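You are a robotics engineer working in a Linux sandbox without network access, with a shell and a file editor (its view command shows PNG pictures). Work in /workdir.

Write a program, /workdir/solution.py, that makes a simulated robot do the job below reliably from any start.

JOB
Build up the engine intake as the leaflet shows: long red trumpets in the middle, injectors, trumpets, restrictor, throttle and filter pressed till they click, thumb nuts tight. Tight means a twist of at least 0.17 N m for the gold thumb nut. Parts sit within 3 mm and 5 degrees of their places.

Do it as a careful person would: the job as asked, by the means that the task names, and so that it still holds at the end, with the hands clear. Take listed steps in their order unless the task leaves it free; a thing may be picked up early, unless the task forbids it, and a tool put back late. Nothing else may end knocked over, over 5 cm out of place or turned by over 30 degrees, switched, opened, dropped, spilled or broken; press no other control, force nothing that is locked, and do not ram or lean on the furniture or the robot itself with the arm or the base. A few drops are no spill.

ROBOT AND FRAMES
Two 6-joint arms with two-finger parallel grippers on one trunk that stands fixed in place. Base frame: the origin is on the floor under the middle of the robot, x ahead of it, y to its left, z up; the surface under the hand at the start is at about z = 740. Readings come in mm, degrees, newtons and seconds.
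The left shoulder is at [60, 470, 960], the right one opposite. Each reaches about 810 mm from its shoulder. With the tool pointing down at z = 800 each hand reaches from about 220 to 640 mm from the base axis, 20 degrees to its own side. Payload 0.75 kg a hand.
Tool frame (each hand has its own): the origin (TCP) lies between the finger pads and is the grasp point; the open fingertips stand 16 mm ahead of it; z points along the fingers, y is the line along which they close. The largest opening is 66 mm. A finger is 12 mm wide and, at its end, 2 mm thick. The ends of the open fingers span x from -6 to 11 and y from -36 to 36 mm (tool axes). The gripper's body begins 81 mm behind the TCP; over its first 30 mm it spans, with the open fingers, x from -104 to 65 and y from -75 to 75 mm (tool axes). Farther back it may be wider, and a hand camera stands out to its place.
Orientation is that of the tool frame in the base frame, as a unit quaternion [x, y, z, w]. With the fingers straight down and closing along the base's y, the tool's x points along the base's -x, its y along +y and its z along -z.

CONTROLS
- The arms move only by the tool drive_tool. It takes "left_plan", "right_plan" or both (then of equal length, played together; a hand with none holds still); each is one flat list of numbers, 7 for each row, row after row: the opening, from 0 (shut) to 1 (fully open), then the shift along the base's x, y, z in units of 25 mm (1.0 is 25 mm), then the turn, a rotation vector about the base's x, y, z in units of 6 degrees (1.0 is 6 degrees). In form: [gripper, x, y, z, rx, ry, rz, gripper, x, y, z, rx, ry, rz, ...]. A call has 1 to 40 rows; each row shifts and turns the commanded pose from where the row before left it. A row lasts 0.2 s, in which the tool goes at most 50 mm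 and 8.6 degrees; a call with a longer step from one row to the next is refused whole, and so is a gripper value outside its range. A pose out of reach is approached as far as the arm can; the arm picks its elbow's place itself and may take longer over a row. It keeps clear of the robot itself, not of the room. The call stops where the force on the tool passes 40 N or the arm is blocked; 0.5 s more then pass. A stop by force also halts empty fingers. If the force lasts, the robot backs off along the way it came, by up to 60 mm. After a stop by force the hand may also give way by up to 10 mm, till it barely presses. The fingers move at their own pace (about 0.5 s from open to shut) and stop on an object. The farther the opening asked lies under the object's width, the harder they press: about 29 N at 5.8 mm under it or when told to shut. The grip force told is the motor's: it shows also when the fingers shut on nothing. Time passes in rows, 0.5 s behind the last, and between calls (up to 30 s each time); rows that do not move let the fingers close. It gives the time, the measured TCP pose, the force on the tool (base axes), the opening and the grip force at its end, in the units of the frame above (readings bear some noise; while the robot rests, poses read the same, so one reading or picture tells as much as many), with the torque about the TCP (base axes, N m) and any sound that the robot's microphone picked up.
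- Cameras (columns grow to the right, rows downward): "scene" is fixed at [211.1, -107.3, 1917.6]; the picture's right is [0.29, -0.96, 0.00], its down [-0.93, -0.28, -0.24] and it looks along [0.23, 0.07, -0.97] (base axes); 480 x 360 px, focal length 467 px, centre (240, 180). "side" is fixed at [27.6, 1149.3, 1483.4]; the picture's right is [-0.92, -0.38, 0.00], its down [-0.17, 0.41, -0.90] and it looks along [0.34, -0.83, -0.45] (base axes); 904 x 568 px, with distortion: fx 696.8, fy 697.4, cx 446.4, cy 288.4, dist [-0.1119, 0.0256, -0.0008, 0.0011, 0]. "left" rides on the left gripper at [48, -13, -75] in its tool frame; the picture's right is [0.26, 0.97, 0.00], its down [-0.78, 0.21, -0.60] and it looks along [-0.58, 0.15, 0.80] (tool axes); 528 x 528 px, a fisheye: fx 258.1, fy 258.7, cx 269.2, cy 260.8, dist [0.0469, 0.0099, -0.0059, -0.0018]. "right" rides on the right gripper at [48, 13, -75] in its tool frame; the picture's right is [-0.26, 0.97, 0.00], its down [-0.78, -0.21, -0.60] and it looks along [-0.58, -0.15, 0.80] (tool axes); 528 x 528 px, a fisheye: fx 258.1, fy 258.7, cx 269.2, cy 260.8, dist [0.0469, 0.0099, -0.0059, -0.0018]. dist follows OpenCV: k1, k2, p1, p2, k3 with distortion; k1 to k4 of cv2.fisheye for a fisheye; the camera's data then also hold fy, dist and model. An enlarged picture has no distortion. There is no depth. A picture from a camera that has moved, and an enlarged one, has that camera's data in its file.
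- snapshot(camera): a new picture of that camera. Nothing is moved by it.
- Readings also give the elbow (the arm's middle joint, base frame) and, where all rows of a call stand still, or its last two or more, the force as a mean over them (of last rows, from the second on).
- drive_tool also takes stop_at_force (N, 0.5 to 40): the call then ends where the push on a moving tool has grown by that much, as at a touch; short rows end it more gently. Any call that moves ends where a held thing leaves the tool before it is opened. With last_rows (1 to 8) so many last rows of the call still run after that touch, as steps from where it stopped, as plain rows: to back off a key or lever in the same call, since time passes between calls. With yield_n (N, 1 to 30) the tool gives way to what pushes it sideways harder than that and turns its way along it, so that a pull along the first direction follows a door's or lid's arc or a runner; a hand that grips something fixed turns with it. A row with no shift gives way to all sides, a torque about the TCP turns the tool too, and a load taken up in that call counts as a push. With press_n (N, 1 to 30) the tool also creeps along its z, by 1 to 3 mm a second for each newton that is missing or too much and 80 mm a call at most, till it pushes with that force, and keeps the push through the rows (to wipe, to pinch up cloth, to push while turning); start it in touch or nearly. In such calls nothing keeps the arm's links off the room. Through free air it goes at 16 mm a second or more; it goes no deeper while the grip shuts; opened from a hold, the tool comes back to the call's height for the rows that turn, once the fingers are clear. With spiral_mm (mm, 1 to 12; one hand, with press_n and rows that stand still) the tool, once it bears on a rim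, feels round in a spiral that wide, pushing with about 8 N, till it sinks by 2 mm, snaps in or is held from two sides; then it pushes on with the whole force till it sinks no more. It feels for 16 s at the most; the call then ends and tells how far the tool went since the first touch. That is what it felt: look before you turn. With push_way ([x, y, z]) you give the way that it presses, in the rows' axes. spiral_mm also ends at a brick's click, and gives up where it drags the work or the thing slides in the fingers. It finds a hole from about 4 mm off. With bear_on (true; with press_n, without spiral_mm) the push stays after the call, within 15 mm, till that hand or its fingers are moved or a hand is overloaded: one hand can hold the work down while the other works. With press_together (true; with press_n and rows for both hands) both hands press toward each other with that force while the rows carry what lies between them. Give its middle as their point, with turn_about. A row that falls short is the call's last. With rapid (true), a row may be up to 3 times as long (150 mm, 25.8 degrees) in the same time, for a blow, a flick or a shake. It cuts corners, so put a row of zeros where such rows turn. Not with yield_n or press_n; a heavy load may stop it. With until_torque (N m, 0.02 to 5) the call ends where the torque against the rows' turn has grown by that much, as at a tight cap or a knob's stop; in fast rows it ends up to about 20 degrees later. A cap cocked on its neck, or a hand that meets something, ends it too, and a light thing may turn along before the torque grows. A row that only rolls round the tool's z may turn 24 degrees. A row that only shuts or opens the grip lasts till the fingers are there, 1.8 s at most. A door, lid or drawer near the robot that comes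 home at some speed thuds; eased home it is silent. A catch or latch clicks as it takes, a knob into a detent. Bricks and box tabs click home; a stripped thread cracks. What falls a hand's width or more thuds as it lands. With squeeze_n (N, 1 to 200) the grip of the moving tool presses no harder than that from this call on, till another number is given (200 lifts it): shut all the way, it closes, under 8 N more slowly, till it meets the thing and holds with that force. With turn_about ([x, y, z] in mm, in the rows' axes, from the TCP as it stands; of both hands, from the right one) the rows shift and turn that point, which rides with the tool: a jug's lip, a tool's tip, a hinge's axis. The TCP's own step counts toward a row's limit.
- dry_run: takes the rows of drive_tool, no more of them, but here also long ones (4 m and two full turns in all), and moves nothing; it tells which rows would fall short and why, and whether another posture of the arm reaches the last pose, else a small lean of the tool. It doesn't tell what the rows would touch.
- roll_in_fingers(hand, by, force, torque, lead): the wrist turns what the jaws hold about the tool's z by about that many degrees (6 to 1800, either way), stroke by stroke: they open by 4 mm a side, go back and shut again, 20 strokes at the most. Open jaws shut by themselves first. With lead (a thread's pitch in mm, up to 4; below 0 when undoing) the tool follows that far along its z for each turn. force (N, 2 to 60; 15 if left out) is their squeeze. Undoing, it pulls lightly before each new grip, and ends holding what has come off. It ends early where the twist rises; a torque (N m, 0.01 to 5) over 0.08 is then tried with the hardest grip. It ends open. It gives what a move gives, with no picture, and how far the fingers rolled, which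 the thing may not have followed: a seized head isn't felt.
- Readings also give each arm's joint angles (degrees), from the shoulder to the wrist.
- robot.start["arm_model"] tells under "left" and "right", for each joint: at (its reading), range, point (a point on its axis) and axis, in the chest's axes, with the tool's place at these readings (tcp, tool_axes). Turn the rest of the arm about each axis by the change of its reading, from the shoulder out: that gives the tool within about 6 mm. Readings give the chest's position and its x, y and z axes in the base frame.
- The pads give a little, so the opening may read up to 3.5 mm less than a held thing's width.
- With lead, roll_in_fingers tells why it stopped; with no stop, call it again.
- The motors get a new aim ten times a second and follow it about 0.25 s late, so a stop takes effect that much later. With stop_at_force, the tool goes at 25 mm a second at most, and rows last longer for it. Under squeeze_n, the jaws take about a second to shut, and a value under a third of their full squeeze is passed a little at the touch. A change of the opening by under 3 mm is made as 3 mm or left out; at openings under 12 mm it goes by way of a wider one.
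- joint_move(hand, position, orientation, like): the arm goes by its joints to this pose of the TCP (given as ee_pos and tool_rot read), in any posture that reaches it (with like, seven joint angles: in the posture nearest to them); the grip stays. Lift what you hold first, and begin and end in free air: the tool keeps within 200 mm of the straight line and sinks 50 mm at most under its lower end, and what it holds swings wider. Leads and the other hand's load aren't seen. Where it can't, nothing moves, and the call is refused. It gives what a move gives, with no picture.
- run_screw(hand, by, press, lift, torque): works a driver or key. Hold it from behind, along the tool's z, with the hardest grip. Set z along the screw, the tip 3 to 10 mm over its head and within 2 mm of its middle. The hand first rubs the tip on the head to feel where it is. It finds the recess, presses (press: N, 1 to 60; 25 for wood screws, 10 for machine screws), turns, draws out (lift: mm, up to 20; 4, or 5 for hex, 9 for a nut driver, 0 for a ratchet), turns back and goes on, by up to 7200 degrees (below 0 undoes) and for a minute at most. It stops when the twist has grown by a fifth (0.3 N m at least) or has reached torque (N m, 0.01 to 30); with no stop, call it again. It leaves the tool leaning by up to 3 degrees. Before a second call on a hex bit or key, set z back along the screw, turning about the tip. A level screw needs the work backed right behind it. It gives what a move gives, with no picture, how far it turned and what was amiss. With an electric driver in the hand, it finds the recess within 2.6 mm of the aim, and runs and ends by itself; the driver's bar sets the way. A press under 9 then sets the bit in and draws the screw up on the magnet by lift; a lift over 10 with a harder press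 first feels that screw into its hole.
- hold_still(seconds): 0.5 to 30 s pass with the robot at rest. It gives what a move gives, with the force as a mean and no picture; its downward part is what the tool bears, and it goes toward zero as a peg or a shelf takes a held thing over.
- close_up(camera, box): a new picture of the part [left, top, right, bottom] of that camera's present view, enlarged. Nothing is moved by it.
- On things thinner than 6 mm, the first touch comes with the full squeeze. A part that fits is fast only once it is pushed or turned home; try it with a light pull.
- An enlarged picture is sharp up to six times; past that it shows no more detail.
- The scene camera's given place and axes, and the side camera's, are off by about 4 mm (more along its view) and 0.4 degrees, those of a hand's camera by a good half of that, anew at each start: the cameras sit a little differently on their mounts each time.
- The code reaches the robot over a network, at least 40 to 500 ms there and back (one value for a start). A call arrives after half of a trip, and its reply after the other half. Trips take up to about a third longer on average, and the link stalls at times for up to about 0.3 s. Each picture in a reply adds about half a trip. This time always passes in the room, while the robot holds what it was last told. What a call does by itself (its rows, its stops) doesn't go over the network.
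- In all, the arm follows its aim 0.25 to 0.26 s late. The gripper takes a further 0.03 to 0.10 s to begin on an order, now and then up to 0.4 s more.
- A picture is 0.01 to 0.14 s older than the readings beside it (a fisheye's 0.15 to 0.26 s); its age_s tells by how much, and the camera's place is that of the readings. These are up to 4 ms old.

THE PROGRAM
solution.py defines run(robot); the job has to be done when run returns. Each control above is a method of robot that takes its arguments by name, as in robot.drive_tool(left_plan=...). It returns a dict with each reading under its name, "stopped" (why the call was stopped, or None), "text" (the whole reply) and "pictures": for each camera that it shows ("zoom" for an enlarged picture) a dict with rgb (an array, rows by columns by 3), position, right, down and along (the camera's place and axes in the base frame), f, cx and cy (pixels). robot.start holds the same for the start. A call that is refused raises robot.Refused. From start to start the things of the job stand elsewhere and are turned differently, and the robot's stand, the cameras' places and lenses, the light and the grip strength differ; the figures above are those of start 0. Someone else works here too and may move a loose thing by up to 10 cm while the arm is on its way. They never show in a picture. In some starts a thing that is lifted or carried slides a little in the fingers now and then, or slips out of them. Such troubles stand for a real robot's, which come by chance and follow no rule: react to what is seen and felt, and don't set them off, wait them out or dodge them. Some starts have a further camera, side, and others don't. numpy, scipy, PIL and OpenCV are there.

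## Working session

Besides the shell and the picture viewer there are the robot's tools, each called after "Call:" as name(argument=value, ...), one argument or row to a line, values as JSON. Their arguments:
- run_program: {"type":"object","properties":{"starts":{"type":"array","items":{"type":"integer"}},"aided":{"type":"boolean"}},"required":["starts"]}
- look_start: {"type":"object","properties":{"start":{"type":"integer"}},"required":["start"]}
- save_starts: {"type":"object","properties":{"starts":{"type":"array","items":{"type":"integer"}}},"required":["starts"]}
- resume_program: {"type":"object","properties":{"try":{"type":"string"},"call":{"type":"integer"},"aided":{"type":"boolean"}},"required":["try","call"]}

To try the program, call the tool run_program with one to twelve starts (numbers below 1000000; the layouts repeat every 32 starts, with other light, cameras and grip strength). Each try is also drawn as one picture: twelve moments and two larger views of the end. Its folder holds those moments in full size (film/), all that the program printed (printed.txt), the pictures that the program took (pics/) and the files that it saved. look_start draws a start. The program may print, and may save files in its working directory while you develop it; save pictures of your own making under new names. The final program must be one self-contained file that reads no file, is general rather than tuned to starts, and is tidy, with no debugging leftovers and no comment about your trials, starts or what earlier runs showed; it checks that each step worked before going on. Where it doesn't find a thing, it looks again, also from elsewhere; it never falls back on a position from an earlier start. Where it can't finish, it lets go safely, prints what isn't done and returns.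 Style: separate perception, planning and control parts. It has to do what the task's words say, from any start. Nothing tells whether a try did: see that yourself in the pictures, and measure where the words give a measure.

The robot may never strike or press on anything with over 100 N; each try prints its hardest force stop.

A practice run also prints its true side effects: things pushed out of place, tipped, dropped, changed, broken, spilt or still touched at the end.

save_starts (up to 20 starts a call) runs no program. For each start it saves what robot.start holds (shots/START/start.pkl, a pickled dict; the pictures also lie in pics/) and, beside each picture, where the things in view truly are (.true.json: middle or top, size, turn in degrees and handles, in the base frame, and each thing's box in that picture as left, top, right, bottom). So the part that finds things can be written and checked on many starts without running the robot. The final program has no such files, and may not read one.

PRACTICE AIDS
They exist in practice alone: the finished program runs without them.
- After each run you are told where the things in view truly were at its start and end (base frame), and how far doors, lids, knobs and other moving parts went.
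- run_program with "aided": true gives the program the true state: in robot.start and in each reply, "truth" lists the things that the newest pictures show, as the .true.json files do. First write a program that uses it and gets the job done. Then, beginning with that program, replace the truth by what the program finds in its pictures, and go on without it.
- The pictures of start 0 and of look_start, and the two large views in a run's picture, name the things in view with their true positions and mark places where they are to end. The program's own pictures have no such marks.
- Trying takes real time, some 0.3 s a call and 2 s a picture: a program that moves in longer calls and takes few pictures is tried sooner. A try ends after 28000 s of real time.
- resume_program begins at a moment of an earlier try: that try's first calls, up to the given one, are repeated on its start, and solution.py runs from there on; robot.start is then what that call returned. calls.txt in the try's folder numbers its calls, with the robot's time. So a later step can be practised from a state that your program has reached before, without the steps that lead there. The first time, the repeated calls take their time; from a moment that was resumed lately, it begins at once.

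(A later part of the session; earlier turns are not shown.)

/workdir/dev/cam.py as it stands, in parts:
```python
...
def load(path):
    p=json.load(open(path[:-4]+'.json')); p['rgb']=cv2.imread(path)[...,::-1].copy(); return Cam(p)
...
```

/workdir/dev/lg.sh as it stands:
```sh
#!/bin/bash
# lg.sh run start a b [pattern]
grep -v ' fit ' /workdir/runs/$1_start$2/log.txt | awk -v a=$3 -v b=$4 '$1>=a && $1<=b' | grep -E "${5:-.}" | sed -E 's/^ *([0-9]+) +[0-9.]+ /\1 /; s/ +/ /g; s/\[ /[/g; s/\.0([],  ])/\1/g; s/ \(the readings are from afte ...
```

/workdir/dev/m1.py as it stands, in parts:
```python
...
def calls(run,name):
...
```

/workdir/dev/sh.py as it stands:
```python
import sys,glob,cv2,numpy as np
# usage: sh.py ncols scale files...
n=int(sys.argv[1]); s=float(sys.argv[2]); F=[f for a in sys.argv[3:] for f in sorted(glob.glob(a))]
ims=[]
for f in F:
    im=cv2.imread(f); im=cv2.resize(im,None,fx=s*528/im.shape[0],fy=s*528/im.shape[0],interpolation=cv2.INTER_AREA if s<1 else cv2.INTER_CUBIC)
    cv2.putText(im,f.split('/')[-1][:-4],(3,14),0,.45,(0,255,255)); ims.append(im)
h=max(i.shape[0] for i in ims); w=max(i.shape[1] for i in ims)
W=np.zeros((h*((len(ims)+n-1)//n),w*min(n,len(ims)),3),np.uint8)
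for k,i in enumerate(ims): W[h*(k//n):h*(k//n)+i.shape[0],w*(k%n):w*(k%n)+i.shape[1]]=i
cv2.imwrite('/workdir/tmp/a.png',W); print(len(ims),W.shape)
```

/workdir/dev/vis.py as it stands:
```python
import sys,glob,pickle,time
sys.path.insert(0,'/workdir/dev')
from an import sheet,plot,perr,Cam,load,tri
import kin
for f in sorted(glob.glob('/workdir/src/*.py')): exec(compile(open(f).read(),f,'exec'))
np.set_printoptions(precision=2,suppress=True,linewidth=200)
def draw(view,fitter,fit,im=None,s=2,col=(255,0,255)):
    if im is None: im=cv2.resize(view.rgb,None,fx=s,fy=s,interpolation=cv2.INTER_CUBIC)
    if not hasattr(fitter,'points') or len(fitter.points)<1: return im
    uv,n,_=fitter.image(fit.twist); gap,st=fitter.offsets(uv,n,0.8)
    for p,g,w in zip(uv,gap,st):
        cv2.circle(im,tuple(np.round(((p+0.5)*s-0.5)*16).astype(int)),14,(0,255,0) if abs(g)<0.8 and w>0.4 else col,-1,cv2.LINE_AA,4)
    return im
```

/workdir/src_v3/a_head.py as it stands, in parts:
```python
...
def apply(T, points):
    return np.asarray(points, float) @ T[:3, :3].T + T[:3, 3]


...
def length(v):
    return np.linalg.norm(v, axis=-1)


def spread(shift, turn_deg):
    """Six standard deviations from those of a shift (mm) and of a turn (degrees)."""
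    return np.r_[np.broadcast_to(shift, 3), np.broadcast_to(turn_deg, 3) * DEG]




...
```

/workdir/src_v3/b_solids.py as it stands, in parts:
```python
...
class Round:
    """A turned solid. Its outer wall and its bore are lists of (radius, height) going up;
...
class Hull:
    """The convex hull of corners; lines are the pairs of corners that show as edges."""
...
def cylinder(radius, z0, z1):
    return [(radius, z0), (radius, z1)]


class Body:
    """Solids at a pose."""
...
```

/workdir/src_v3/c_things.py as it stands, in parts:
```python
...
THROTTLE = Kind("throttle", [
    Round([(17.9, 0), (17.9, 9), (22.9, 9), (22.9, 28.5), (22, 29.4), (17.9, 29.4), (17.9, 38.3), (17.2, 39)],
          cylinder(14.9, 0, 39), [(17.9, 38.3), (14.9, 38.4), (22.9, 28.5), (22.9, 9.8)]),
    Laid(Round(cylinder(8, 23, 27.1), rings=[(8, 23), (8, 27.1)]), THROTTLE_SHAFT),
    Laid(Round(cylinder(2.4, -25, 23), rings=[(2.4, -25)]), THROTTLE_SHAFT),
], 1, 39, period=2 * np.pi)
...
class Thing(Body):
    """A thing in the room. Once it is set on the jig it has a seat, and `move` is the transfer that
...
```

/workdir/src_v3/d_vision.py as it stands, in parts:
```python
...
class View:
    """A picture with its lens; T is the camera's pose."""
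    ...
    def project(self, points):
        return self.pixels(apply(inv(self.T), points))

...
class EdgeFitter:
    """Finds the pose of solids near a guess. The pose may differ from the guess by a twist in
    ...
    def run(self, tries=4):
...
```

```bash
cd /workdir; for s in 0 1 2 3 5 6; do grep -h -E 'SEEN (inj|thro|air)' runs/025_start$s/log.txt | sed -E 's/^ *([0-9]+) +[0-9.]+ SEEN/\1/; s/ +/ /g' | cut -c1-140; echo; done
```

```text
72 injector 0.61 [-1.3 0.3 1.3 -0.4 0. -0.8] T [473.0, -140.0] z[755.0, 808.0] yaw -91.0 tilt 0
107 injector 0.60 [-0.7 0.6 1.3 -0.6 0.1 1.4] T [473.0, -70.0] z[755.0, 808.0] yaw -89.0 tilt 0
132 injector 0.55 [-0.7 0.5 1.3 -0.6 -0.1 -6.1] T [473.0, 70.0] z[755.0, 808.0] yaw -90.0 tilt 0
158 injector 0.62 [-0.9 0.4 1. -0.4 0. 0.4] T [473.0, 0.0] z[755.0, 808.0] yaw -90.0 tilt 0
2164 throttle 0.72 [-1.6 0.8 2.7 -0.2 -0.1 -1.4]
2175 throttle 0.71 [-1.6 1.2 1.4 -0.2 -0.2 -3.2]
2189 throttle 0.65 [-1.7 1.5 1.1 -0.2 -0.1 -3.2]
2206 air filter 0.72 [-2.5 1.1 3.7 -0.5 -0.2 0. ]
2218 air filter 0.72 [-2.3 1.1 2.4 -0.4 -0.2 0. ]

72 injector 0.60 [-1.2 1. 1.7 -0.5 0.1 -0.3] T [423.0, -90.0] z[755.0, 808.0] yaw -90.0 tilt 0
95 injector 0.68 [-1.2 -0. 1.3 -0.7 0.1 0.9] T [423.0, -20.0] z[755.0, 808.0] yaw -89.0 tilt 0
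119 injector 0.66 [-1.2 0.2 1.3 -0.5 0.1 0.5] T [423.0, 120.0] z[755.0, 808.0] yaw -90.0 tilt 0
148 injector 0.67 [-1.2 -0.2 1.1 -0.8 0. -0.7] T [423.0, 50.0] z[755.0, 808.0] yaw -90.0 tilt 0
1589 throttle 0.65 [-0.9 -0.9 1.9 -0.3 -0.2 -2.8]
1608 throttle 0.70 [-0.4 -0.5 0.9 -0.3 -0.2 -8.1]
1625 throttle 0.59 [-0.7 -0.4 1. -0.1 -0.1 -8. ]
1643 throttle 0.55 [-0.6 -0. 1. -0.1 -0.1 -8. ]
1654 air filter 0.12 [-0.9 -0.1 4.3 0. -0.1 -0. ]
1655 air filter 0.15 [ 2.1 1.9 3. -0.1 -0.9 -0. ]

67 injector 0.70 [-1.1 0.1 1.3 -0.8 0.1 -0.1] T [473.0, 120.0] z[755.0, 808.0] yaw -90.0 tilt 0
95 injector 0.63 [-0.9 0. 1.4 -0.6 -0.1 -1.1] T [473.0, 50.0] z[755.0, 808.0] yaw -91.0 tilt 0
122 injector 0.65 [-0.9 0.4 1.5 -0.6 0. -0.7] T [473.0, -90.0] z[755.0, 808.0] yaw -91.0 tilt 0
149 injector 0.70 [-1. 0.4 1.2 -0.9 0.1 0.8] T [473.0, -20.0] z[755.0, 808.0] yaw -89.0 tilt 0

68 injector 0.70 [-1.3 0.4 1.3 -0.9 0.1 -0.6] T [423.0, 120.0] z[755.0, 808.0] yaw -91.0 tilt 0
96 injector 0.67 [-1.2 0.3 1.5 -0.5 -0. 0. ] T [423.0, 50.0] z[755.0, 808.0] yaw -90.0 tilt 0
119 injector 0.70 [-0.9 0.1 1.5 -0.9 -0. -0.1] T [423.0, -90.0] z[755.0, 808.0] yaw -90.0 tilt 0
148 injector 0.73 [-1.1 0.2 1.2 -0.9 0. 0.3] T [423.0, -20.0] z[755.0, 808.0] yaw -90.0 tilt 0
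1648 throttle 0.49 [ 0. 0.6 1.5 0.1 -0.1 -1. ]
1677 throttle 0.38 [-0.1 -0. 0.2 0. -0. -2.2]
1704 throttle 0.38 [ 0. 0.3 0.1 0. -0. -3.4]
1730 throttle 0.37 [-1.1 0.2 0.1 0. -0. -5.2]
1756 throttle 0.38 [-0.5 -0.3 -0. 0.1 -0. -5.7]

64 injector 0.65 [-1.1 0.1 1.5 -0.7 0. 0.1] T [473.0, -90.0] z[755.0, 808.0] yaw -90.0 tilt 0
92 injector 0.60 [-1.4 0.2 1.4 -0.4 -0.1 1.2] T [473.0, 120.0] z[755.0, 808.0] yaw -89.0 tilt 0
117 injector 0.65 [-1.3 0.2 1.6 -0.7 -0. -0.3] T [473.0, -20.0] z[755.0, 808.0] yaw -90.0 tilt 0
142 injector 0.67 [-1.1 -0.2 1.3 -0.7 -0.2 -0.4] T [473.0, 50.0] z[755.0, 808.0] yaw -90.0 tilt 0
1663 throttle 0.68 [-1.1 0.4 2.2 -0.2 -0.1 -0.9]
1680 throttle 0.68 [-0.9 0.6 1. -0.2 -0.1 -1.1]
1694 throttle 0.62 [-1.1 0.6 1.2 -0.1 -0.1 -1.1]
1709 air filter 0.69 [-1.3 0.2 3.8 -0.6 -0.4 0. ]
1725 air filter 0.71 [-1.5 0.2 2.8 -0.6 -0.4 -0. ]

64 injector 0.65 [-1.6 0.5 1.7 -0.6 0. 1. ] T [473.0, -90.0] z[755.0, 808.0] yaw -89.0 tilt 0
101 injector 0.64 [-0.9 -1. 2.7 -0.3 0.5 -0.8] T [473.0, -20.0] z[755.0, 808.0] yaw -91.0 tilt 0
126 injector 0.67 [-1.3 0.4 1.5 -0.6 -0.1 -0.7] T [473.0, 50.0] z[755.0, 808.0] yaw -90.0 tilt 0
152 injector 0.66 [-0.9 -0.4 2. -0.4 0.1 0.9] T [473.0, 120.0] z[755.0, 808.0] yaw -89.0 tilt 0
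1814 throttle 0.65 [-0.7 -0.4 2.4 -0.2 -0.1 1.1]
1835 throttle 0.69 [-0.6 -0.8 2. -0.3 -0. 3.6]
1859 throttle 0.72 [-0.2 -0.9 2. -0. -0.2 -0.4]
1872 throttle 0.70 [-0.3 -0.3 1.3 -0.2 -0.2 -0.6]
1886 throttle 0.59 [-0.1 -0.4 1.1 -0. -0.1 -0.6]
1904 air filter 0.69 [-0.6 -1.4 3.6 -0.5 -0.3 0. ]
1920 air filter 0.69 [-0.8 -1.3 2.7 -0.4 -0.4 -0. ]
```

```bash
cd /workdir; for s in 0 1 5 6; do a=$(grep '===== air' runs/025_start$s/log.txt | head -1 | awk '{print $1}'); grep -v ' fit jig' runs/025_start$s/log.txt | awk -v a=$a '$1>=a && $1<=a+36' | sed -E 's/^ *([0-9]+) +[0-9.]+ /\1 /; s/ +/ /g' | cut -c1-130 | grep -E 'load|fit air|PLAN|low|push'; echo; done; python dev/sh.py 5 0.5 'runs/025_start1/fits/16[1-5]*air*.jpg'
```

```text
2176 PLAN 2.6 right lean 40 pick -24 place 41 [ 516. -343.] [560. -35. 943.]
2178 fit air_filter sup 0.80 n 250 [-0.71 -0.47 2.98 -0.03 -0.46 0. ] 0.5s
2183 fit air_filter sup 0.35 n 298 [-1.44 -1.45 1.32 -0.64 -1.11 -0. ] 0.6s
2184 fit air_filter sup 0.51 n 157 [ 6.36 0.06 -11.39 -0.86 -3.36 -0. ] 0.4s
2184 load [ 2. 0.4 12.3] tilt 3.6 open 41.9
2186 fit air_filter sup 0.31 n 333 [-1.83 -1.22 1.41 -1.41 -1.06 -0. ] 0.6s
2187 fit air_filter sup 0.60 n 227 [-5.51 1.1 12.63 0.47 2.19 0. ] 0.5s
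2187 load [-0.7 1.7 -1.2] tilt 2.3 open 46.8
2199 low True off [-1.7 2. 4. 0.1 -0.2 0. ] F [0. 1. 8.] open 47.1
2200 push 5 off [-2.2 1.3 3.9 0.1 0.2 0. ] F [-10. -9. 3.] open 47.1
2201 fit air_filter sup 0.58 n 311 [-0.12 -0.04 0.08 -0.02 0.08 0. ] 0.5s
2201 load [-0.7 1.7 -1.3] tilt 0.1 open 47.1
2202 push 8 off [-2.2 0.8 3.5 0.3 0.2 0. ] F [ 5. 4. 15.] open 47.1
2206 fit air_filter sup 0.72 n 283 [-0.73 -0.34 1.06 0.21 -0.5 0. ] 0.6s

1609 PLAN 2.6 right lean 40 pick -16 place 48 [ 467. -287.] [502. 17. 943.]
1611 fit air_filter sup 0.78 n 256 [-0.95 0.14 2.52 -0.11 -0.51 -0. ] 0.5s
1620 fit air_filter sup 0.33 n 313 [ 2.19 1.8 -1.64 0.67 1.21 0. ] 0.6s
1621 fit air_filter sup 0.51 n 155 [ 6.44 -0.57 -11.53 -1.35 -3.34 -0. ] 0.4s
1621 load [ 1.5 -0.1 12.9] tilt 3.8 open 41.9
1623 fit air_filter sup 0.36 n 339 [-3.24 -1.04 2.56 -1.02 -1.66 -0. ] 0.6s
1623 load [ 2.3 -1.3 9. ] tilt 1.7 open 46.9
1635 low True off [ 1.6 2.6 4.2 0.1 -0.6 0. ] F [ 1. 1. -3.] open 47.2
1636 push 5 off [ 1.9 2.3 3.9 -0.1 -0.5 0. ] F [ -9. -10. 4.] open 47.2
1637 fit air_filter sup 0.37 n 332 [-0.18 0. 0.21 -0.03 -0.31 -0. ] 0.6s
1637 load [ 2.2 -1.3 8.7] tilt 0.8 open 47.2
1641 fit air_filter sup 0.37 n 332 [-0.03 0.01 -0. 0.02 0.03 0. ] 0.6s
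1641 load [ 2.3 -1.3 8.7] tilt 0.2 open 47.2

1681 PLAN 4.5 right lean 50 pick -20 place 45 [ 526. -302.] [549. 12. 943.]
1683 fit air_filter sup 0.70 n 255 [-1.16 -0.58 2.75 -0.15 -0.06 0. ] 0.5s
1688 fit air_filter sup 0.34 n 286 [ 0.88 -2.33 -0.87 -1.29 0.16 -0. ] 0.7s
1689 fit air_filter sup 0.46 n 163 [ 9.52 -1.05 -11.27 -1.22 -4.04 -0. ] 0.3s
1689 load [ 2.3 -0. 14.4] tilt 3.9 open 40.6
1691 fit air_filter sup 0.29 n 354 [-1.35 -2.27 0.82 -1.33 -0.89 -0. ] 0.7s
1692 fit air_filter sup 0.64 n 235 [-8. 1. 12.26 0.77 2.98 0. ] 0.5s
1692 load [-0.2 1.4 -0. ] tilt 3.6 open 46.8
1701 push 4 off [-2.2 -0.4 3.5 0.3 0.2 0. ] F [-9. -8. 1.] open 47.1
1702 low True off [-1.4 0.5 3.5 0.1 -0.1 0. ] F [-4. -3. 3.] open 47.1
1703 push 5 off [-1.6 0.1 3.3 0.1 0. 0. ] F [-4. -2. 6.] open 47.1
1704 fit air_filter sup 0.60 n 315 [-0.02 -0.16 0.31 0.25 0.04 -0. ] 0.6s
1704 load [-0.4 1.2 -0.3] tilt 0.4 open 47.1
1705 push 8 off [-2.4 -0.7 3.6 0.5 0.1 0. ] F [-7. -7. 7.] open 47.1
1709 fit air_filter sup 0.69 n 291 [-0.12 -0.42 1.13 0.38 -0.62 0. ] 0.5s

1873 PLAN 4.3 right lean 50 pick -19 place 44 [ 510. -297.] [565. 10. 943.]
1875 fit air_filter sup 0.77 n 254 [-2.53 1.52 1.72 -0.26 -0.04 0. ] 0.5s
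1880 fit air_filter sup 0.34 n 273 [ 1.08 -1.7 -0.74 -1.41 0.31 0. ] 0.6s
1881 fit air_filter sup 0.47 n 166 [ 10.4 -0.24 -11.55 -0.96 -4.07 -0. ] 0.4s
1881 load [ 3.2 -0.6 16. ] tilt 4.1 open 40.6
1883 fit air_filter sup 0.31 n 337 [-0.18 -2.36 0.01 -1.78 -1. -0. ] 0.7s
1884 fit air_filter sup 0.61 n 227 [-9.07 0.89 13.13 0.65 2.76 0. ] 0.5s
1884 load [0.8 0.8 0.2] tilt 3.8 open 46.8
1896 push 4 off [ 0.1 -0.2 4.4 0.8 0.5 0. ] F [2. 3. 6.] open 47.4
1897 low True off [0.8 0.2 4.2 0.1 0.3 0. ] F [-2. -1. 0.] open 47.4
1898 push 5 off [ 0.6 -0. 3.4 -0.1 0.8 0. ] F [ 6. 6. 12.] open 47.4
1899 fit air_filter sup 0.58 n 304 [-0.39 0.15 0.23 -0.07 0.45 0. ] 0.6s
1899 load [ 0.9 1. -0.3] tilt 1.0 open 47.4
1900 push 8 off [-0.4 -1.1 3.6 0. 1.3 0. ] F [-3. -2. 10.] open 47.4
1904 fit air_filter sup 0.69 n 292 [-0.5 -0.94 1.05 0.34 -0.45 0. ] 0.5s

9 (528, 1320, 3)
```

View /workdir/tmp/a.png

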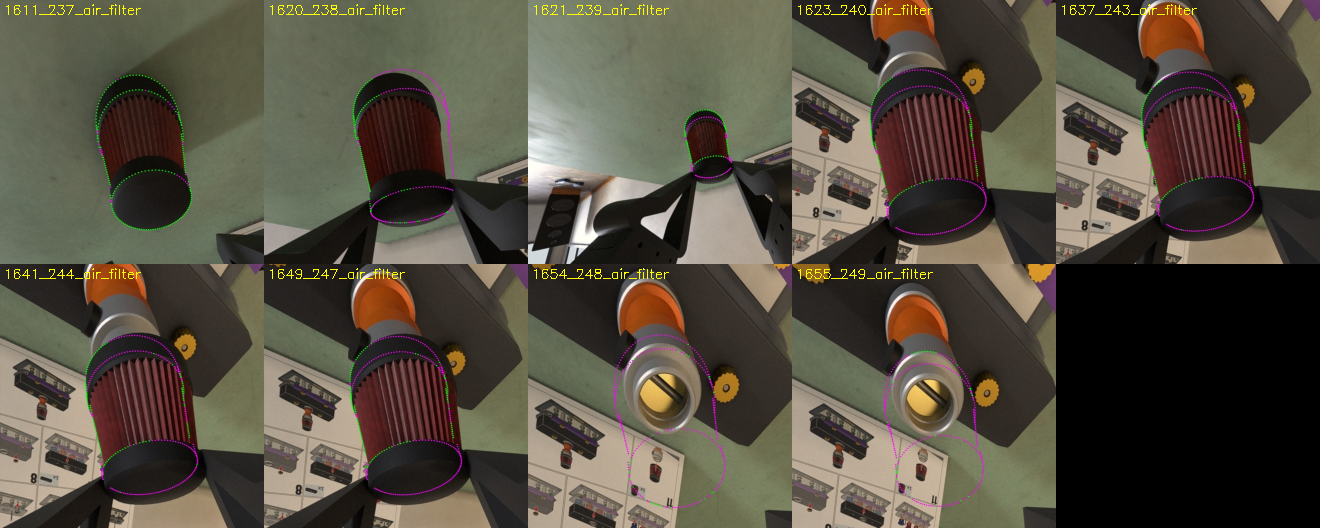

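```bash
cd /workdir; python - <<'E'
import pickle
for s,a in((1,1616),(0,2180)):
  L=pickle.load(open(f'runs/025_start{s}/calls.pkl','rb'))
  for n,f,kw,r in L:
    if a<=n<=a+9 and 'right_opening' in r: print(n,f,r['clock'],len(kw.get('right_plan',[]))//7,r['right_opening'],r['right_grip_force'],r['right_ee_pos'])
E
```

```text
1616 drive_tool 2576.5 3 61.1 0.1 [456.7, -276.1, 808.6]
1617 drive_tool 2577.6 3 61.1 0.1 [455.6, -276.7, 806.6]
1618 drive_tool 2579.1 1 41.9 31.0 [454.8, -277.0, 805.9]
1619 drive_tool 2580.8 6 41.9 30.9 [456.1, -278.0, 851.7]
1622 drive_tool 2587.1 20 46.9 32.9 [492.9, 13.8, 1046.2]
2180 drive_tool 4196.4 3 60.8 0.1 [498.6, -333.8, 805.8]
2181 drive_tool 4198.1 1 41.9 26.3 [498.5, -334.3, 805.3]
2182 drive_tool 4200.3 6 41.9 26.7 [500.3, -333.7, 851.2]
2185 drive_tool 4207.8 20 46.8 29.5 [543.5, -35.0, 1047.2]
```

```bash
cd /workdir; python - <<'E'
import pickle
for s,a,h in((3,1603,'right'),(6,964,'left'),(0,772,'right')):
  L=pickle.load(open(f'runs/025_start{s}/calls.pkl','rb'))
  for n,f,kw,r in L:
    if a<=n<=a+12 and h+'_opening' in r: print(n,f,r['clock'],len(kw.get(h+'_plan',[]))//7,r[h+'_opening'],r[h+'_grip_force'],r[h+'_ee_pos'],r.get('stopped'),r.get('heard'))
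  print()
E
dev/lg.sh 025 3 1598 1625 ; dev/lg.sh 025 6 962 985;  dev/lg.sh 025 0 770 790
```

```text
1603 drive_tool 2856.6 3 58.0 0.0 [606.3, -301.0, 771.5] None None
1604 drive_tool 2857.9 3 58.0 0.1 [609.2, -302.2, 771.3] None None
1605 drive_tool 2859.2 3 58.0 0.0 [606.2, -301.3, 770.8] None None
1606 drive_tool 2860.5 3 58.0 0.0 [608.5, -301.6, 771.3] None None
1607 drive_tool 2862.1 1 45.0 32.5 [608.9, -301.4, 771.6] None None
1608 drive_tool 2864.1 6 0.0 25.8 [609.5, -302.5, 819.4] stopped in row 6 (right hand): the held thing left the tool; the commanded pose is now the measured one None
1609 drive_tool 2866.0 6 0.0 25.1 [609.8, -302.4, 819.7] None None
1610 drive_tool 2867.7 1 57.2 0.0 [609.8, -302.9, 819.7] None None
1611 drive_tool 2869.6 6 57.2 0.0 [613.6, -303.4, 869.4] None None
1612 drive_tool 2873.9 18 57.2 0.0 [232.9, -681.5, 1088.9] None None

964 drive_tool 1533.9 14 58.3 0.1 [435.5, 379.9, 862.7] None None
966 drive_tool 1536.1 5 58.3 0.2 [437.7, 380.6, 826.4] None None
967 drive_tool 1537.3 3 58.3 0.1 [436.1, 382.0, 820.4] None None
968 drive_tool 1538.8 1 45.0 31.2 [435.7, 382.4, 820.4] None None
969 drive_tool 1540.8 6 0.0 24.2 [437.1, 381.8, 869.4] stopped in row 6 (left hand): the held thing left the tool; the commanded pose is now the measured one None
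970 drive_tool 1542.5 6 0.0 24.8 [437.9, 381.1, 870.4] None None
971 drive_tool 1543.7 1 58.0 0.1 [438.0, 380.9, 870.7] None None
972 drive_tool 1545.5 6 58.0 0.0 [440.1, 379.5, 916.4] None None
973 drive_tool 1548.9 14 58.0 0.0 [219.2, 690.1, 1088.0] None None

772 drive_tool 1515.5 23 63.5 0.0 [327.2, -251.1, 817.3] None None
774 drive_tool 1518.2 5 63.5 0.1 [329.0, -253.5, 777.7] None None
775 drive_tool 1519.7 3 63.5 0.0 [328.8, -253.2, 774.1] None None
776 drive_tool 1521.2 3 63.5 0.0 [329.2, -250.8, 774.7] None None
777 drive_tool 1522.6 3 63.5 0.0 [327.2, -254.6, 774.0] None None
778 drive_tool 1524.4 1 49.3 29.2 [327.1, -254.9, 773.8] None None
779 drive_tool 1526.5 6 49.3 29.3 [327.6, -253.1, 819.3] None None
781 drive_tool 1533.1 23 49.3 28.6 [549.5, 65.2, 851.0] None None

1598 CHECKPOINT restrictor
1598 ===== throttle [0. 0. 173.]
1598 PLAN 2.1 right lean 40 pick 48 place 60 [612. -296.] [507. 23. 913.]
1608 ! {} row 6 (right hand): the held thing left the tool; CMD=MEAS []
1608 MISHAP the throttle has left the fingers
1621 SURVEY {'injec': 0, 'fuel ': 0, 'rack': 1, 'plenu': 0, 'short': 0, 'long ': 0, 'restr': 0, 'thumb': 0, 'air f': 1, 'throt': 1, 'pilla': 0}
1621 ===== throttle [0. 0. 173.]
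1621 PLAN 6.3 right lean 50 pick -14 place 90 [634. -197.] [507. 23. 913.]
962 CHECKPOINT trumpets
962 ===== plenum cover [0. 0. 55.9]
962 PLAN 3.8 left lean 40 pick 70 place -50 [449. 384.] [565. 10. 796.]
969 ! {} row 6 (left hand): the held thing left the tool; CMD=MEAS []
969 MISHAP the plenum cover has left the fingers
981 SURVEY {'injec': 0, 'fuel ': 0, 'rack': 1, 'plenu': 1, 'short': 0, 'long ': 0, 'restr': 1, 'thumb': 2, 'air f': 1, 'throt': 1, 'pilla': 0}
981 ===== plenum cover [0. 0. 55.9]
981 PLAN 3.8 left lean 40 pick 70 place -50 [441. 394.] [565. 10. 796.]
770 CHECKPOINT nuts_on_the_rail
770 ===== short trumpet [0. 105. 48.]
770 PLAN 6.3 right lean 45 pick -14 place 47 [350. -258.] [560. 70. 788.]
780 load [-1.4 1.3 0. ] tilt 0.1 open 49.3 T [344, -258] z[785, 821] yaw -92 tilt 0
783 load [-1.3 1.3 -0.7] tilt 12.2 open 49.3 T [554, 64] z[803, 851] yaw -32 tilt 13
784 MISHAP the short trumpet lies askew in the fingers
786 load [-1.3 1.3 -0.8] tilt 0.8 open 49.3 T [340, -253] z[755, 792] yaw -91 tilt 1
788 hover r pinch [-209. -221.2 36.3] h -14 l 56 F [-1. -0. -8.] Mz -0.08 open 49.3
789 AIM True
790 down [0.6 1.5 0.3]
```

```bash
cd /workdir; ls runs/025_start3/fits/ | grep thro | grep jpg | head -30 | tr '\n' ' '; python dev/sh.py 4 0.7 'runs/025_start3/fits/16[0-7]*thro*.jpg'
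```

```text
1600_218_throttle.jpg 1623_219_throttle.jpg 1629_220_throttle.jpg 1631_221_throttle.jpg 1643_224_throttle.jpg 1648_225_throttle.jpg 1677_226_throttle.jpg 1704_227_throttle.jpg 1730_228_throttle.jpg 1756_229_throttle.jpg 7 (740, 1480, 3)
```

View /workdir/tmp/a.png

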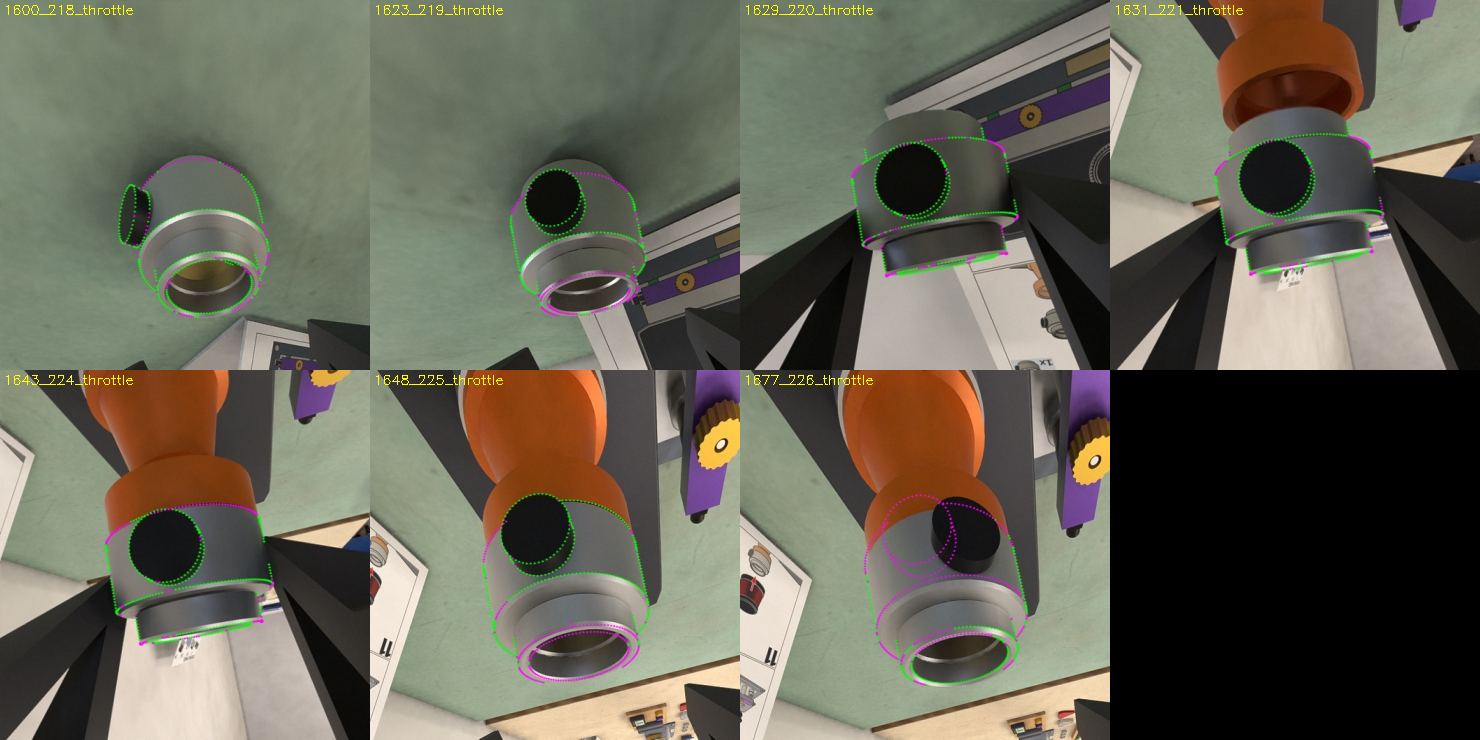

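```bash
cd /workdir; cat > dev/raw.py <<'E'
from vis import *
n=int(sys.argv[1]); s=float(sys.argv[2]); ims=[]
for g in sys.argv[3:]:
    for f in sorted(glob.glob(g)):
        d=pickle.load(open(f,'rb')); im=cv2.imdecode(d['rgb'],1)[...,::-1]
        v=View(im,d['T'],d['focal'],d['centre'],d['fisheye']); k=[k for k in globals().values() if isinstance(k,Kind) and k.name.replace(' ','_')==d['name']][0]
        c=v.project(apply(d['fit'],(0,0,k.height/2))); r=v.focal[0]*length(k.high-k.low)*0.5/length(d['fit'][:3,3]-v.T[:3,3])
        S=int(400*s); M=np.array([[S/2/r,0,S/2-c[0]*S/2/r],[0,S/2/r,S/2-c[1]*S/2/r]]); im=cv2.warpAffine(im,M,(S,S),flags=cv2.INTER_CUBIC)
        cv2.putText(im,f.split('/')[-3][-2:]+' '+f.split('/')[-1][:4],(3,14),0,0.5,(0,255,255)); ims.append(im)
while len(ims)%n: ims.append(ims[0]*0)
cv2.imwrite('/workdir/tmp/a.png',np.vstack([np.hstack(ims[i:i+n]) for i in range(0,len(ims),n)]))
E
cd dev; python raw.py 4 0.9 '../runs/025_start3/fits/1600*thro*.pkl' '../runs/025_start3/fits/1623*thro*.pkl' '../runs/025_start3/fits/1629*thro*.pkl' '../runs/025_start3/fits/1648*thro*.pkl' '../runs/025_start5/fits/164[0-9]*thro*.pkl' '../runs/025_start5/fits/1663*thro*.pkl' '../runs/025_start6/fits/179[0-9]*thro*.pkl' '../runs/025_start6/fits/1814*thro*.pkl' '../runs/025_start0/fits/2164*thro*.pkl' '../runs/025_start1/fits/1589*thro*.pkl'
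```

```text
(no output)
```

View /workdir/tmp/a.png

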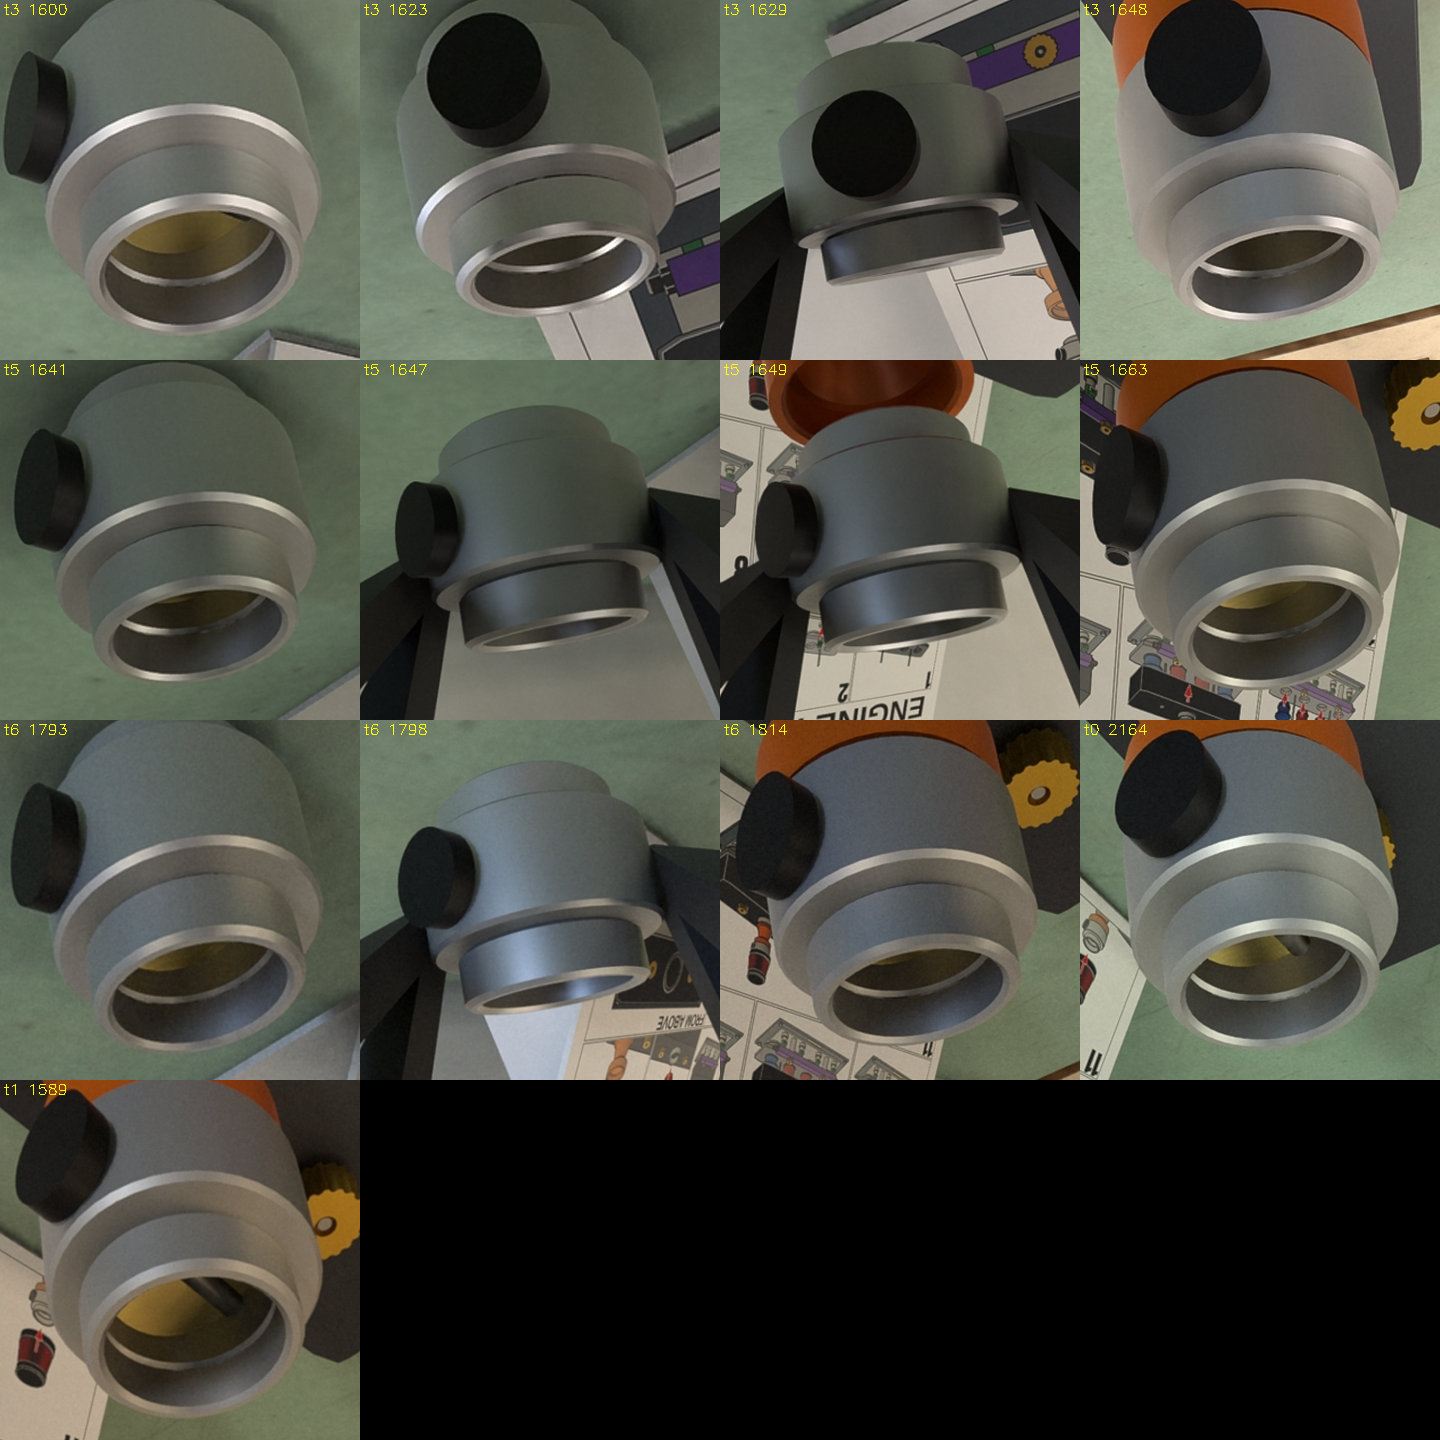

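```bash
cd /workdir/dev; cat > fitload.py <<'E'
from vis import *
KINDS={k.name.replace(' ','_'):k for k in list(globals().values()) if isinstance(k,Kind)}
def loadfit(f):
    d=pickle.load(open(f,'rb')); v=View(cv2.imdecode(d['rgb'],1),d['T'],d['focal'],d['centre'],d['fisheye'])
    H=[Thing(KINDS[n.replace(' ','_')],T) if isinstance(n,str) else Body([Hull(c) for c in n],T) for n,T in d['hiders']]
    return d,v,H
E
cat > th1.py <<'E'
from fitload import *
for f in sorted(glob.glob('/workdir/runs/025_start*/fits/*throttle.pkl')):
    d,v,H=loadfit(f)
    body=Round([(22.9,9),(22.9,28.5),(22,29.4)],cylinder(14.9,9,29.4),[(22.9,28.5),(22,29.4),(22.9,9.8)])
    full=Body(THROTTLE.solids,d['fit'])
    fb=EdgeFitter(v,[body],d['fit'],spread(1.5,(0.5,0.5,0)),hiders=H+[Body(THROTTLE.solids[1:2]+[Round(cylinder(17.9,29.4,39))],d['fit'])]).run()
    out=[]
    for sol in (Round([(17.9,29.4),(17.9,38.3),(17.2,39)],cylinder(14.9,29,39),[(17.9,38.3),(17.2,39),(14.9,38.4)],outline=False),THROTTLE.solids[1]):
        ft=EdgeFitter(v,[sol],fb.T,spread((0,0,1.5),(0,0,3 if isinstance(sol,Laid) else 0)),hiders=H+[Body([body],fb.T)]).run()
        out.append('%.1f (%.2f)'%(ft.twist[2],ft.support))
    print(f.split('/')[-3][-6:],f.split('/')[-1][:4],'%.2f'%fb.support,*out)
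E
python th1.py
```

```text
start0 2137 0.66 -0.1 (0.56) 0.0 (0.74)
start0 2147 0.62 0.0 (0.59) -0.1 (0.82)
start0 2149 0.64 0.1 (0.56) -0.0 (0.73)
start0 2159 0.62 0.1 (0.59) 0.0 (0.69)
start0 2164 0.71 -0.0 (0.51) 0.0 (0.68)
start0 2175 0.68 -0.1 (0.58) -0.2 (0.66)
start0 2189 0.79 0.0 (0.00) -0.5 (0.53)
start1 1562 0.64 -0.1 (0.53) -0.0 (0.67)
start1 1567 0.54 0.1 (0.53) 0.0 (0.68)
start1 1569 0.53 0.0 (0.50) 0.0 (0.60)
start1 1584 0.53 -0.1 (0.46) -0.0 (0.63)
start1 1589 0.66 -0.0 (0.54) -0.3 (0.61)
start1 1608 0.72 -0.1 (0.58) -0.3 (0.55)
start1 1625 0.70 0.0 (0.00) -0.2 (0.52)
start1 1643 0.70 -0.9 (0.21) -0.3 (0.53)
start3 1600 0.66 -0.1 (0.58) -0.1 (0.75)
start3 1623 0.68 -1.1 (0.59) -0.0 (0.87)
start3 1629 0.66 -0.9 (0.61) -0.0 (0.89)
start3 1631 0.69 -0.9 (0.54) -0.0 (0.88)
start3 1643 0.66 -0.9 (0.57) -0.0 (0.88)
start3 1648 0.59 -1.1 (0.49) -0.1 (0.81)
start3 1677 0.52 -1.1 (0.48) 2.9 (0.07)
start3 1704 0.53 -1.1 (0.50) 2.6 (0.07)
start3 1730 0.51 -1.1 (0.47) 1.2 (0.05)
start3 1756 0.54 -1.1 (0.48) 2.6 (0.07)
start5 1641 0.63 -0.0 (0.50) -0.1 (0.73)
start5 1647 0.55 0.1 (0.57) 0.0 (0.71)
start5 1649 0.63 0.1 (0.59) 0.0 (0.68)
start5 1658 0.65 0.1 (0.60) -0.3 (0.58)
start5 1663 0.69 0.0 (0.49) 0.1 (0.59)
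start5 1680 0.70 -0.0 (0.57) -0.3 (0.57)
start5 1694 0.79 0.0 (0.00) -0.3 (0.57)
start6 1793 0.62 -0.1 (0.55) -0.0 (0.74)
start6 1798 0.60 0.0 (0.58) 0.0 (0.71)
start6 1800 0.62 0.1 (0.59) -0.0 (0.65)
start6 1809 0.61 0.1 (0.60) -0.2 (0.56)
start6 1814 0.66 0.0 (0.46) 0.1 (0.62)
start6 1835 0.69 0.0 (0.51) 0.1 (0.60)
start6 1859 0.73 0.3 (0.54) 0.1 (0.67)
start6 1872 0.69 -0.1 (0.56) -0.3 (0.64)
start6 1886 0.76 0.0 (0.00) -0.3 (0.55)
```

```bash
cd /workdir; dev/lg.sh 025 0 974 1032 | grep -v 'fit' | cut -c1-135; echo; dev/lg.sh 025 5 915 949 'low|push|load|AIM|SEEN' | cut -c1-135
```

```text
974 CHECKPOINT trumpets
974 ===== plenum cover [0. 0. 55.9]
974 PLAN 5.9 left lean 50 pick 31 place -60 [600. 342.] [560. -35. 796.]
985 load [-0. 1. -1.1] tilt 0.7 open 45.6 T [598, 343] z[785, 862] yaw 1 tilt 0
987 load [6.1 0.8 3.3] tilt 0.9 open 45 T [556, -37] z[878, 959] yaw -92 tilt 1
989 ! {} row 4 (left hand): FORCE 40 N; CMD=MEAS []
991 ! {} row 3 (left hand): FORCE 40 N; CMD=MEAS []
994 ! {} row 3 (left hand): FORCE 40 N; CMD=MEAS []
995 ! {} row 3 (left hand): FORCE 40 N; CMD=MEAS []
996 UNSETTLED [-43. 45. 54. -18. 33. 27.]
996 hover off [-2. -0.1 74.4 0.4 -0.3 -0.1] F [12. -12. -14.] open 45.0
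998 push 4 off [-5.8 6.4 62.4 1.2 -1.5 -0.1] F [3. -1. -2.] open 45.0
998 AIM True off [-5.8 6.4 62.4 1.2 -1.5 -0.1] F [3. -1. -2.] open 45.0
1000 low False off [0.5 2. 56.5 -0.5 -0.4 0.1] F [-6. 4. -1.] open 45.0
1001 push 5 off [-5.5 7.7 43.1 0.4 -1.7 -0.3] F [6. -6. -2.] open 45.0
1002 load [6.1 0.7 3.6] tilt 1.6 open 45 T [550, -27] z[834, 919] yaw -90 tilt 2
1004 ! {} row 5 (left hand): FORCE 40 N; CMD=MEAS []
1005 ! {} row 4 (left hand): FORCE 40 N; CMD=MEAS []
1007 ! {} row 4 (left hand): FORCE 40 N; CMD=MEAS []
1010 load [6.2 0.7 3.5] tilt 1.3 open 45 T [557, -35] z[890, 973] yaw -90 tilt 2
1019 UNSETTLED [-43. 44. 54. -17. 33. 26.]
1019 hover off [-0.5 0.9 79.6 -0.5 -0.2 0. ] F [11. -10. -7.] open 45.0
1020 AIM True off [-1.8 2.4 70. 0.3 -0.6 0.5] F [-1. 3. -2.] open 45.0
1025 low True off [-0.4 -1.1 1.7 0.5 -0.1 0.9] F [-13. 11. 0.] open 44.6
1026 push 5 off [-0.4 -1.9 0.7 0.8 0.7 1.3] F [10. -10. 6.] open 44.6
1027 load [6.8 0.6 3.4] tilt 0.4 open 44.6 T [555, -34] z[796, 872] yaw -90 tilt 0
1031 SEEN plenum cover 0.75 [-0.3 0.2 0. 0.1 -0. 0.2] T [554, -34] z[796, 872] yaw -90 tilt 0
1032 CHECKPOINT plenum_cover
1032 ===== thumb nut [0. -70. 118.]
1032 PLAN 3.2 right lean 35 pick 68 place 16 [312. 164.] [560. -105. 858.]

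915 load [0.5 0.9 -1.4] tilt 0.5 open 45 T [550, 12] z[882, 961] yaw -91 tilt 1
925 AIM True off [0.1 -1.9 69.2 -0.5 -0. -0.3] F [2. -2. 0.] open 45.0
929 low False off [5.1 -2.9 13.2 -1.6 1.2 -0.3] F [-14. 11. 13.] open 45.0
930 push 5 off [4.4 -2.5 12.7 -1.4 1.2 -0.1] F [1. -1. 11.] open 45.0
931 load [0.1 1.1 -1.1] tilt 2.1 open 45 T [555, 14] z[807, 886] yaw -90 tilt 2
935 load [0.8 1. -2. ] tilt 3.5 open 45 T [556, 14] z[875, 966] yaw -90 tilt 4
938 AIM True off [-0.3 -0.7 70.8 0.2 -0.1 -0.3] F [-1. 3. -0.] open 45.0
942 low False off [2.1 -1.8 9.2 -0.4 0.8 0.4] F [-16. 16. 10.] open 45.0
943 push 5 off [-0.1 1. 0.2 -0.1 -0.2 -0.1] F [4. -3. 5.] open 45.0
944 load [0.4 1.1 -2.1] tilt 0.3 open 45 T [555, 16] z[796, 872] yaw -90 tilt 0
948 SEEN plenum cover 0.68 [-0.1 0.3 0.1 0.1 0.3 -0. ] T [554, 16] z[796, 872] yaw -90 tilt 0
```

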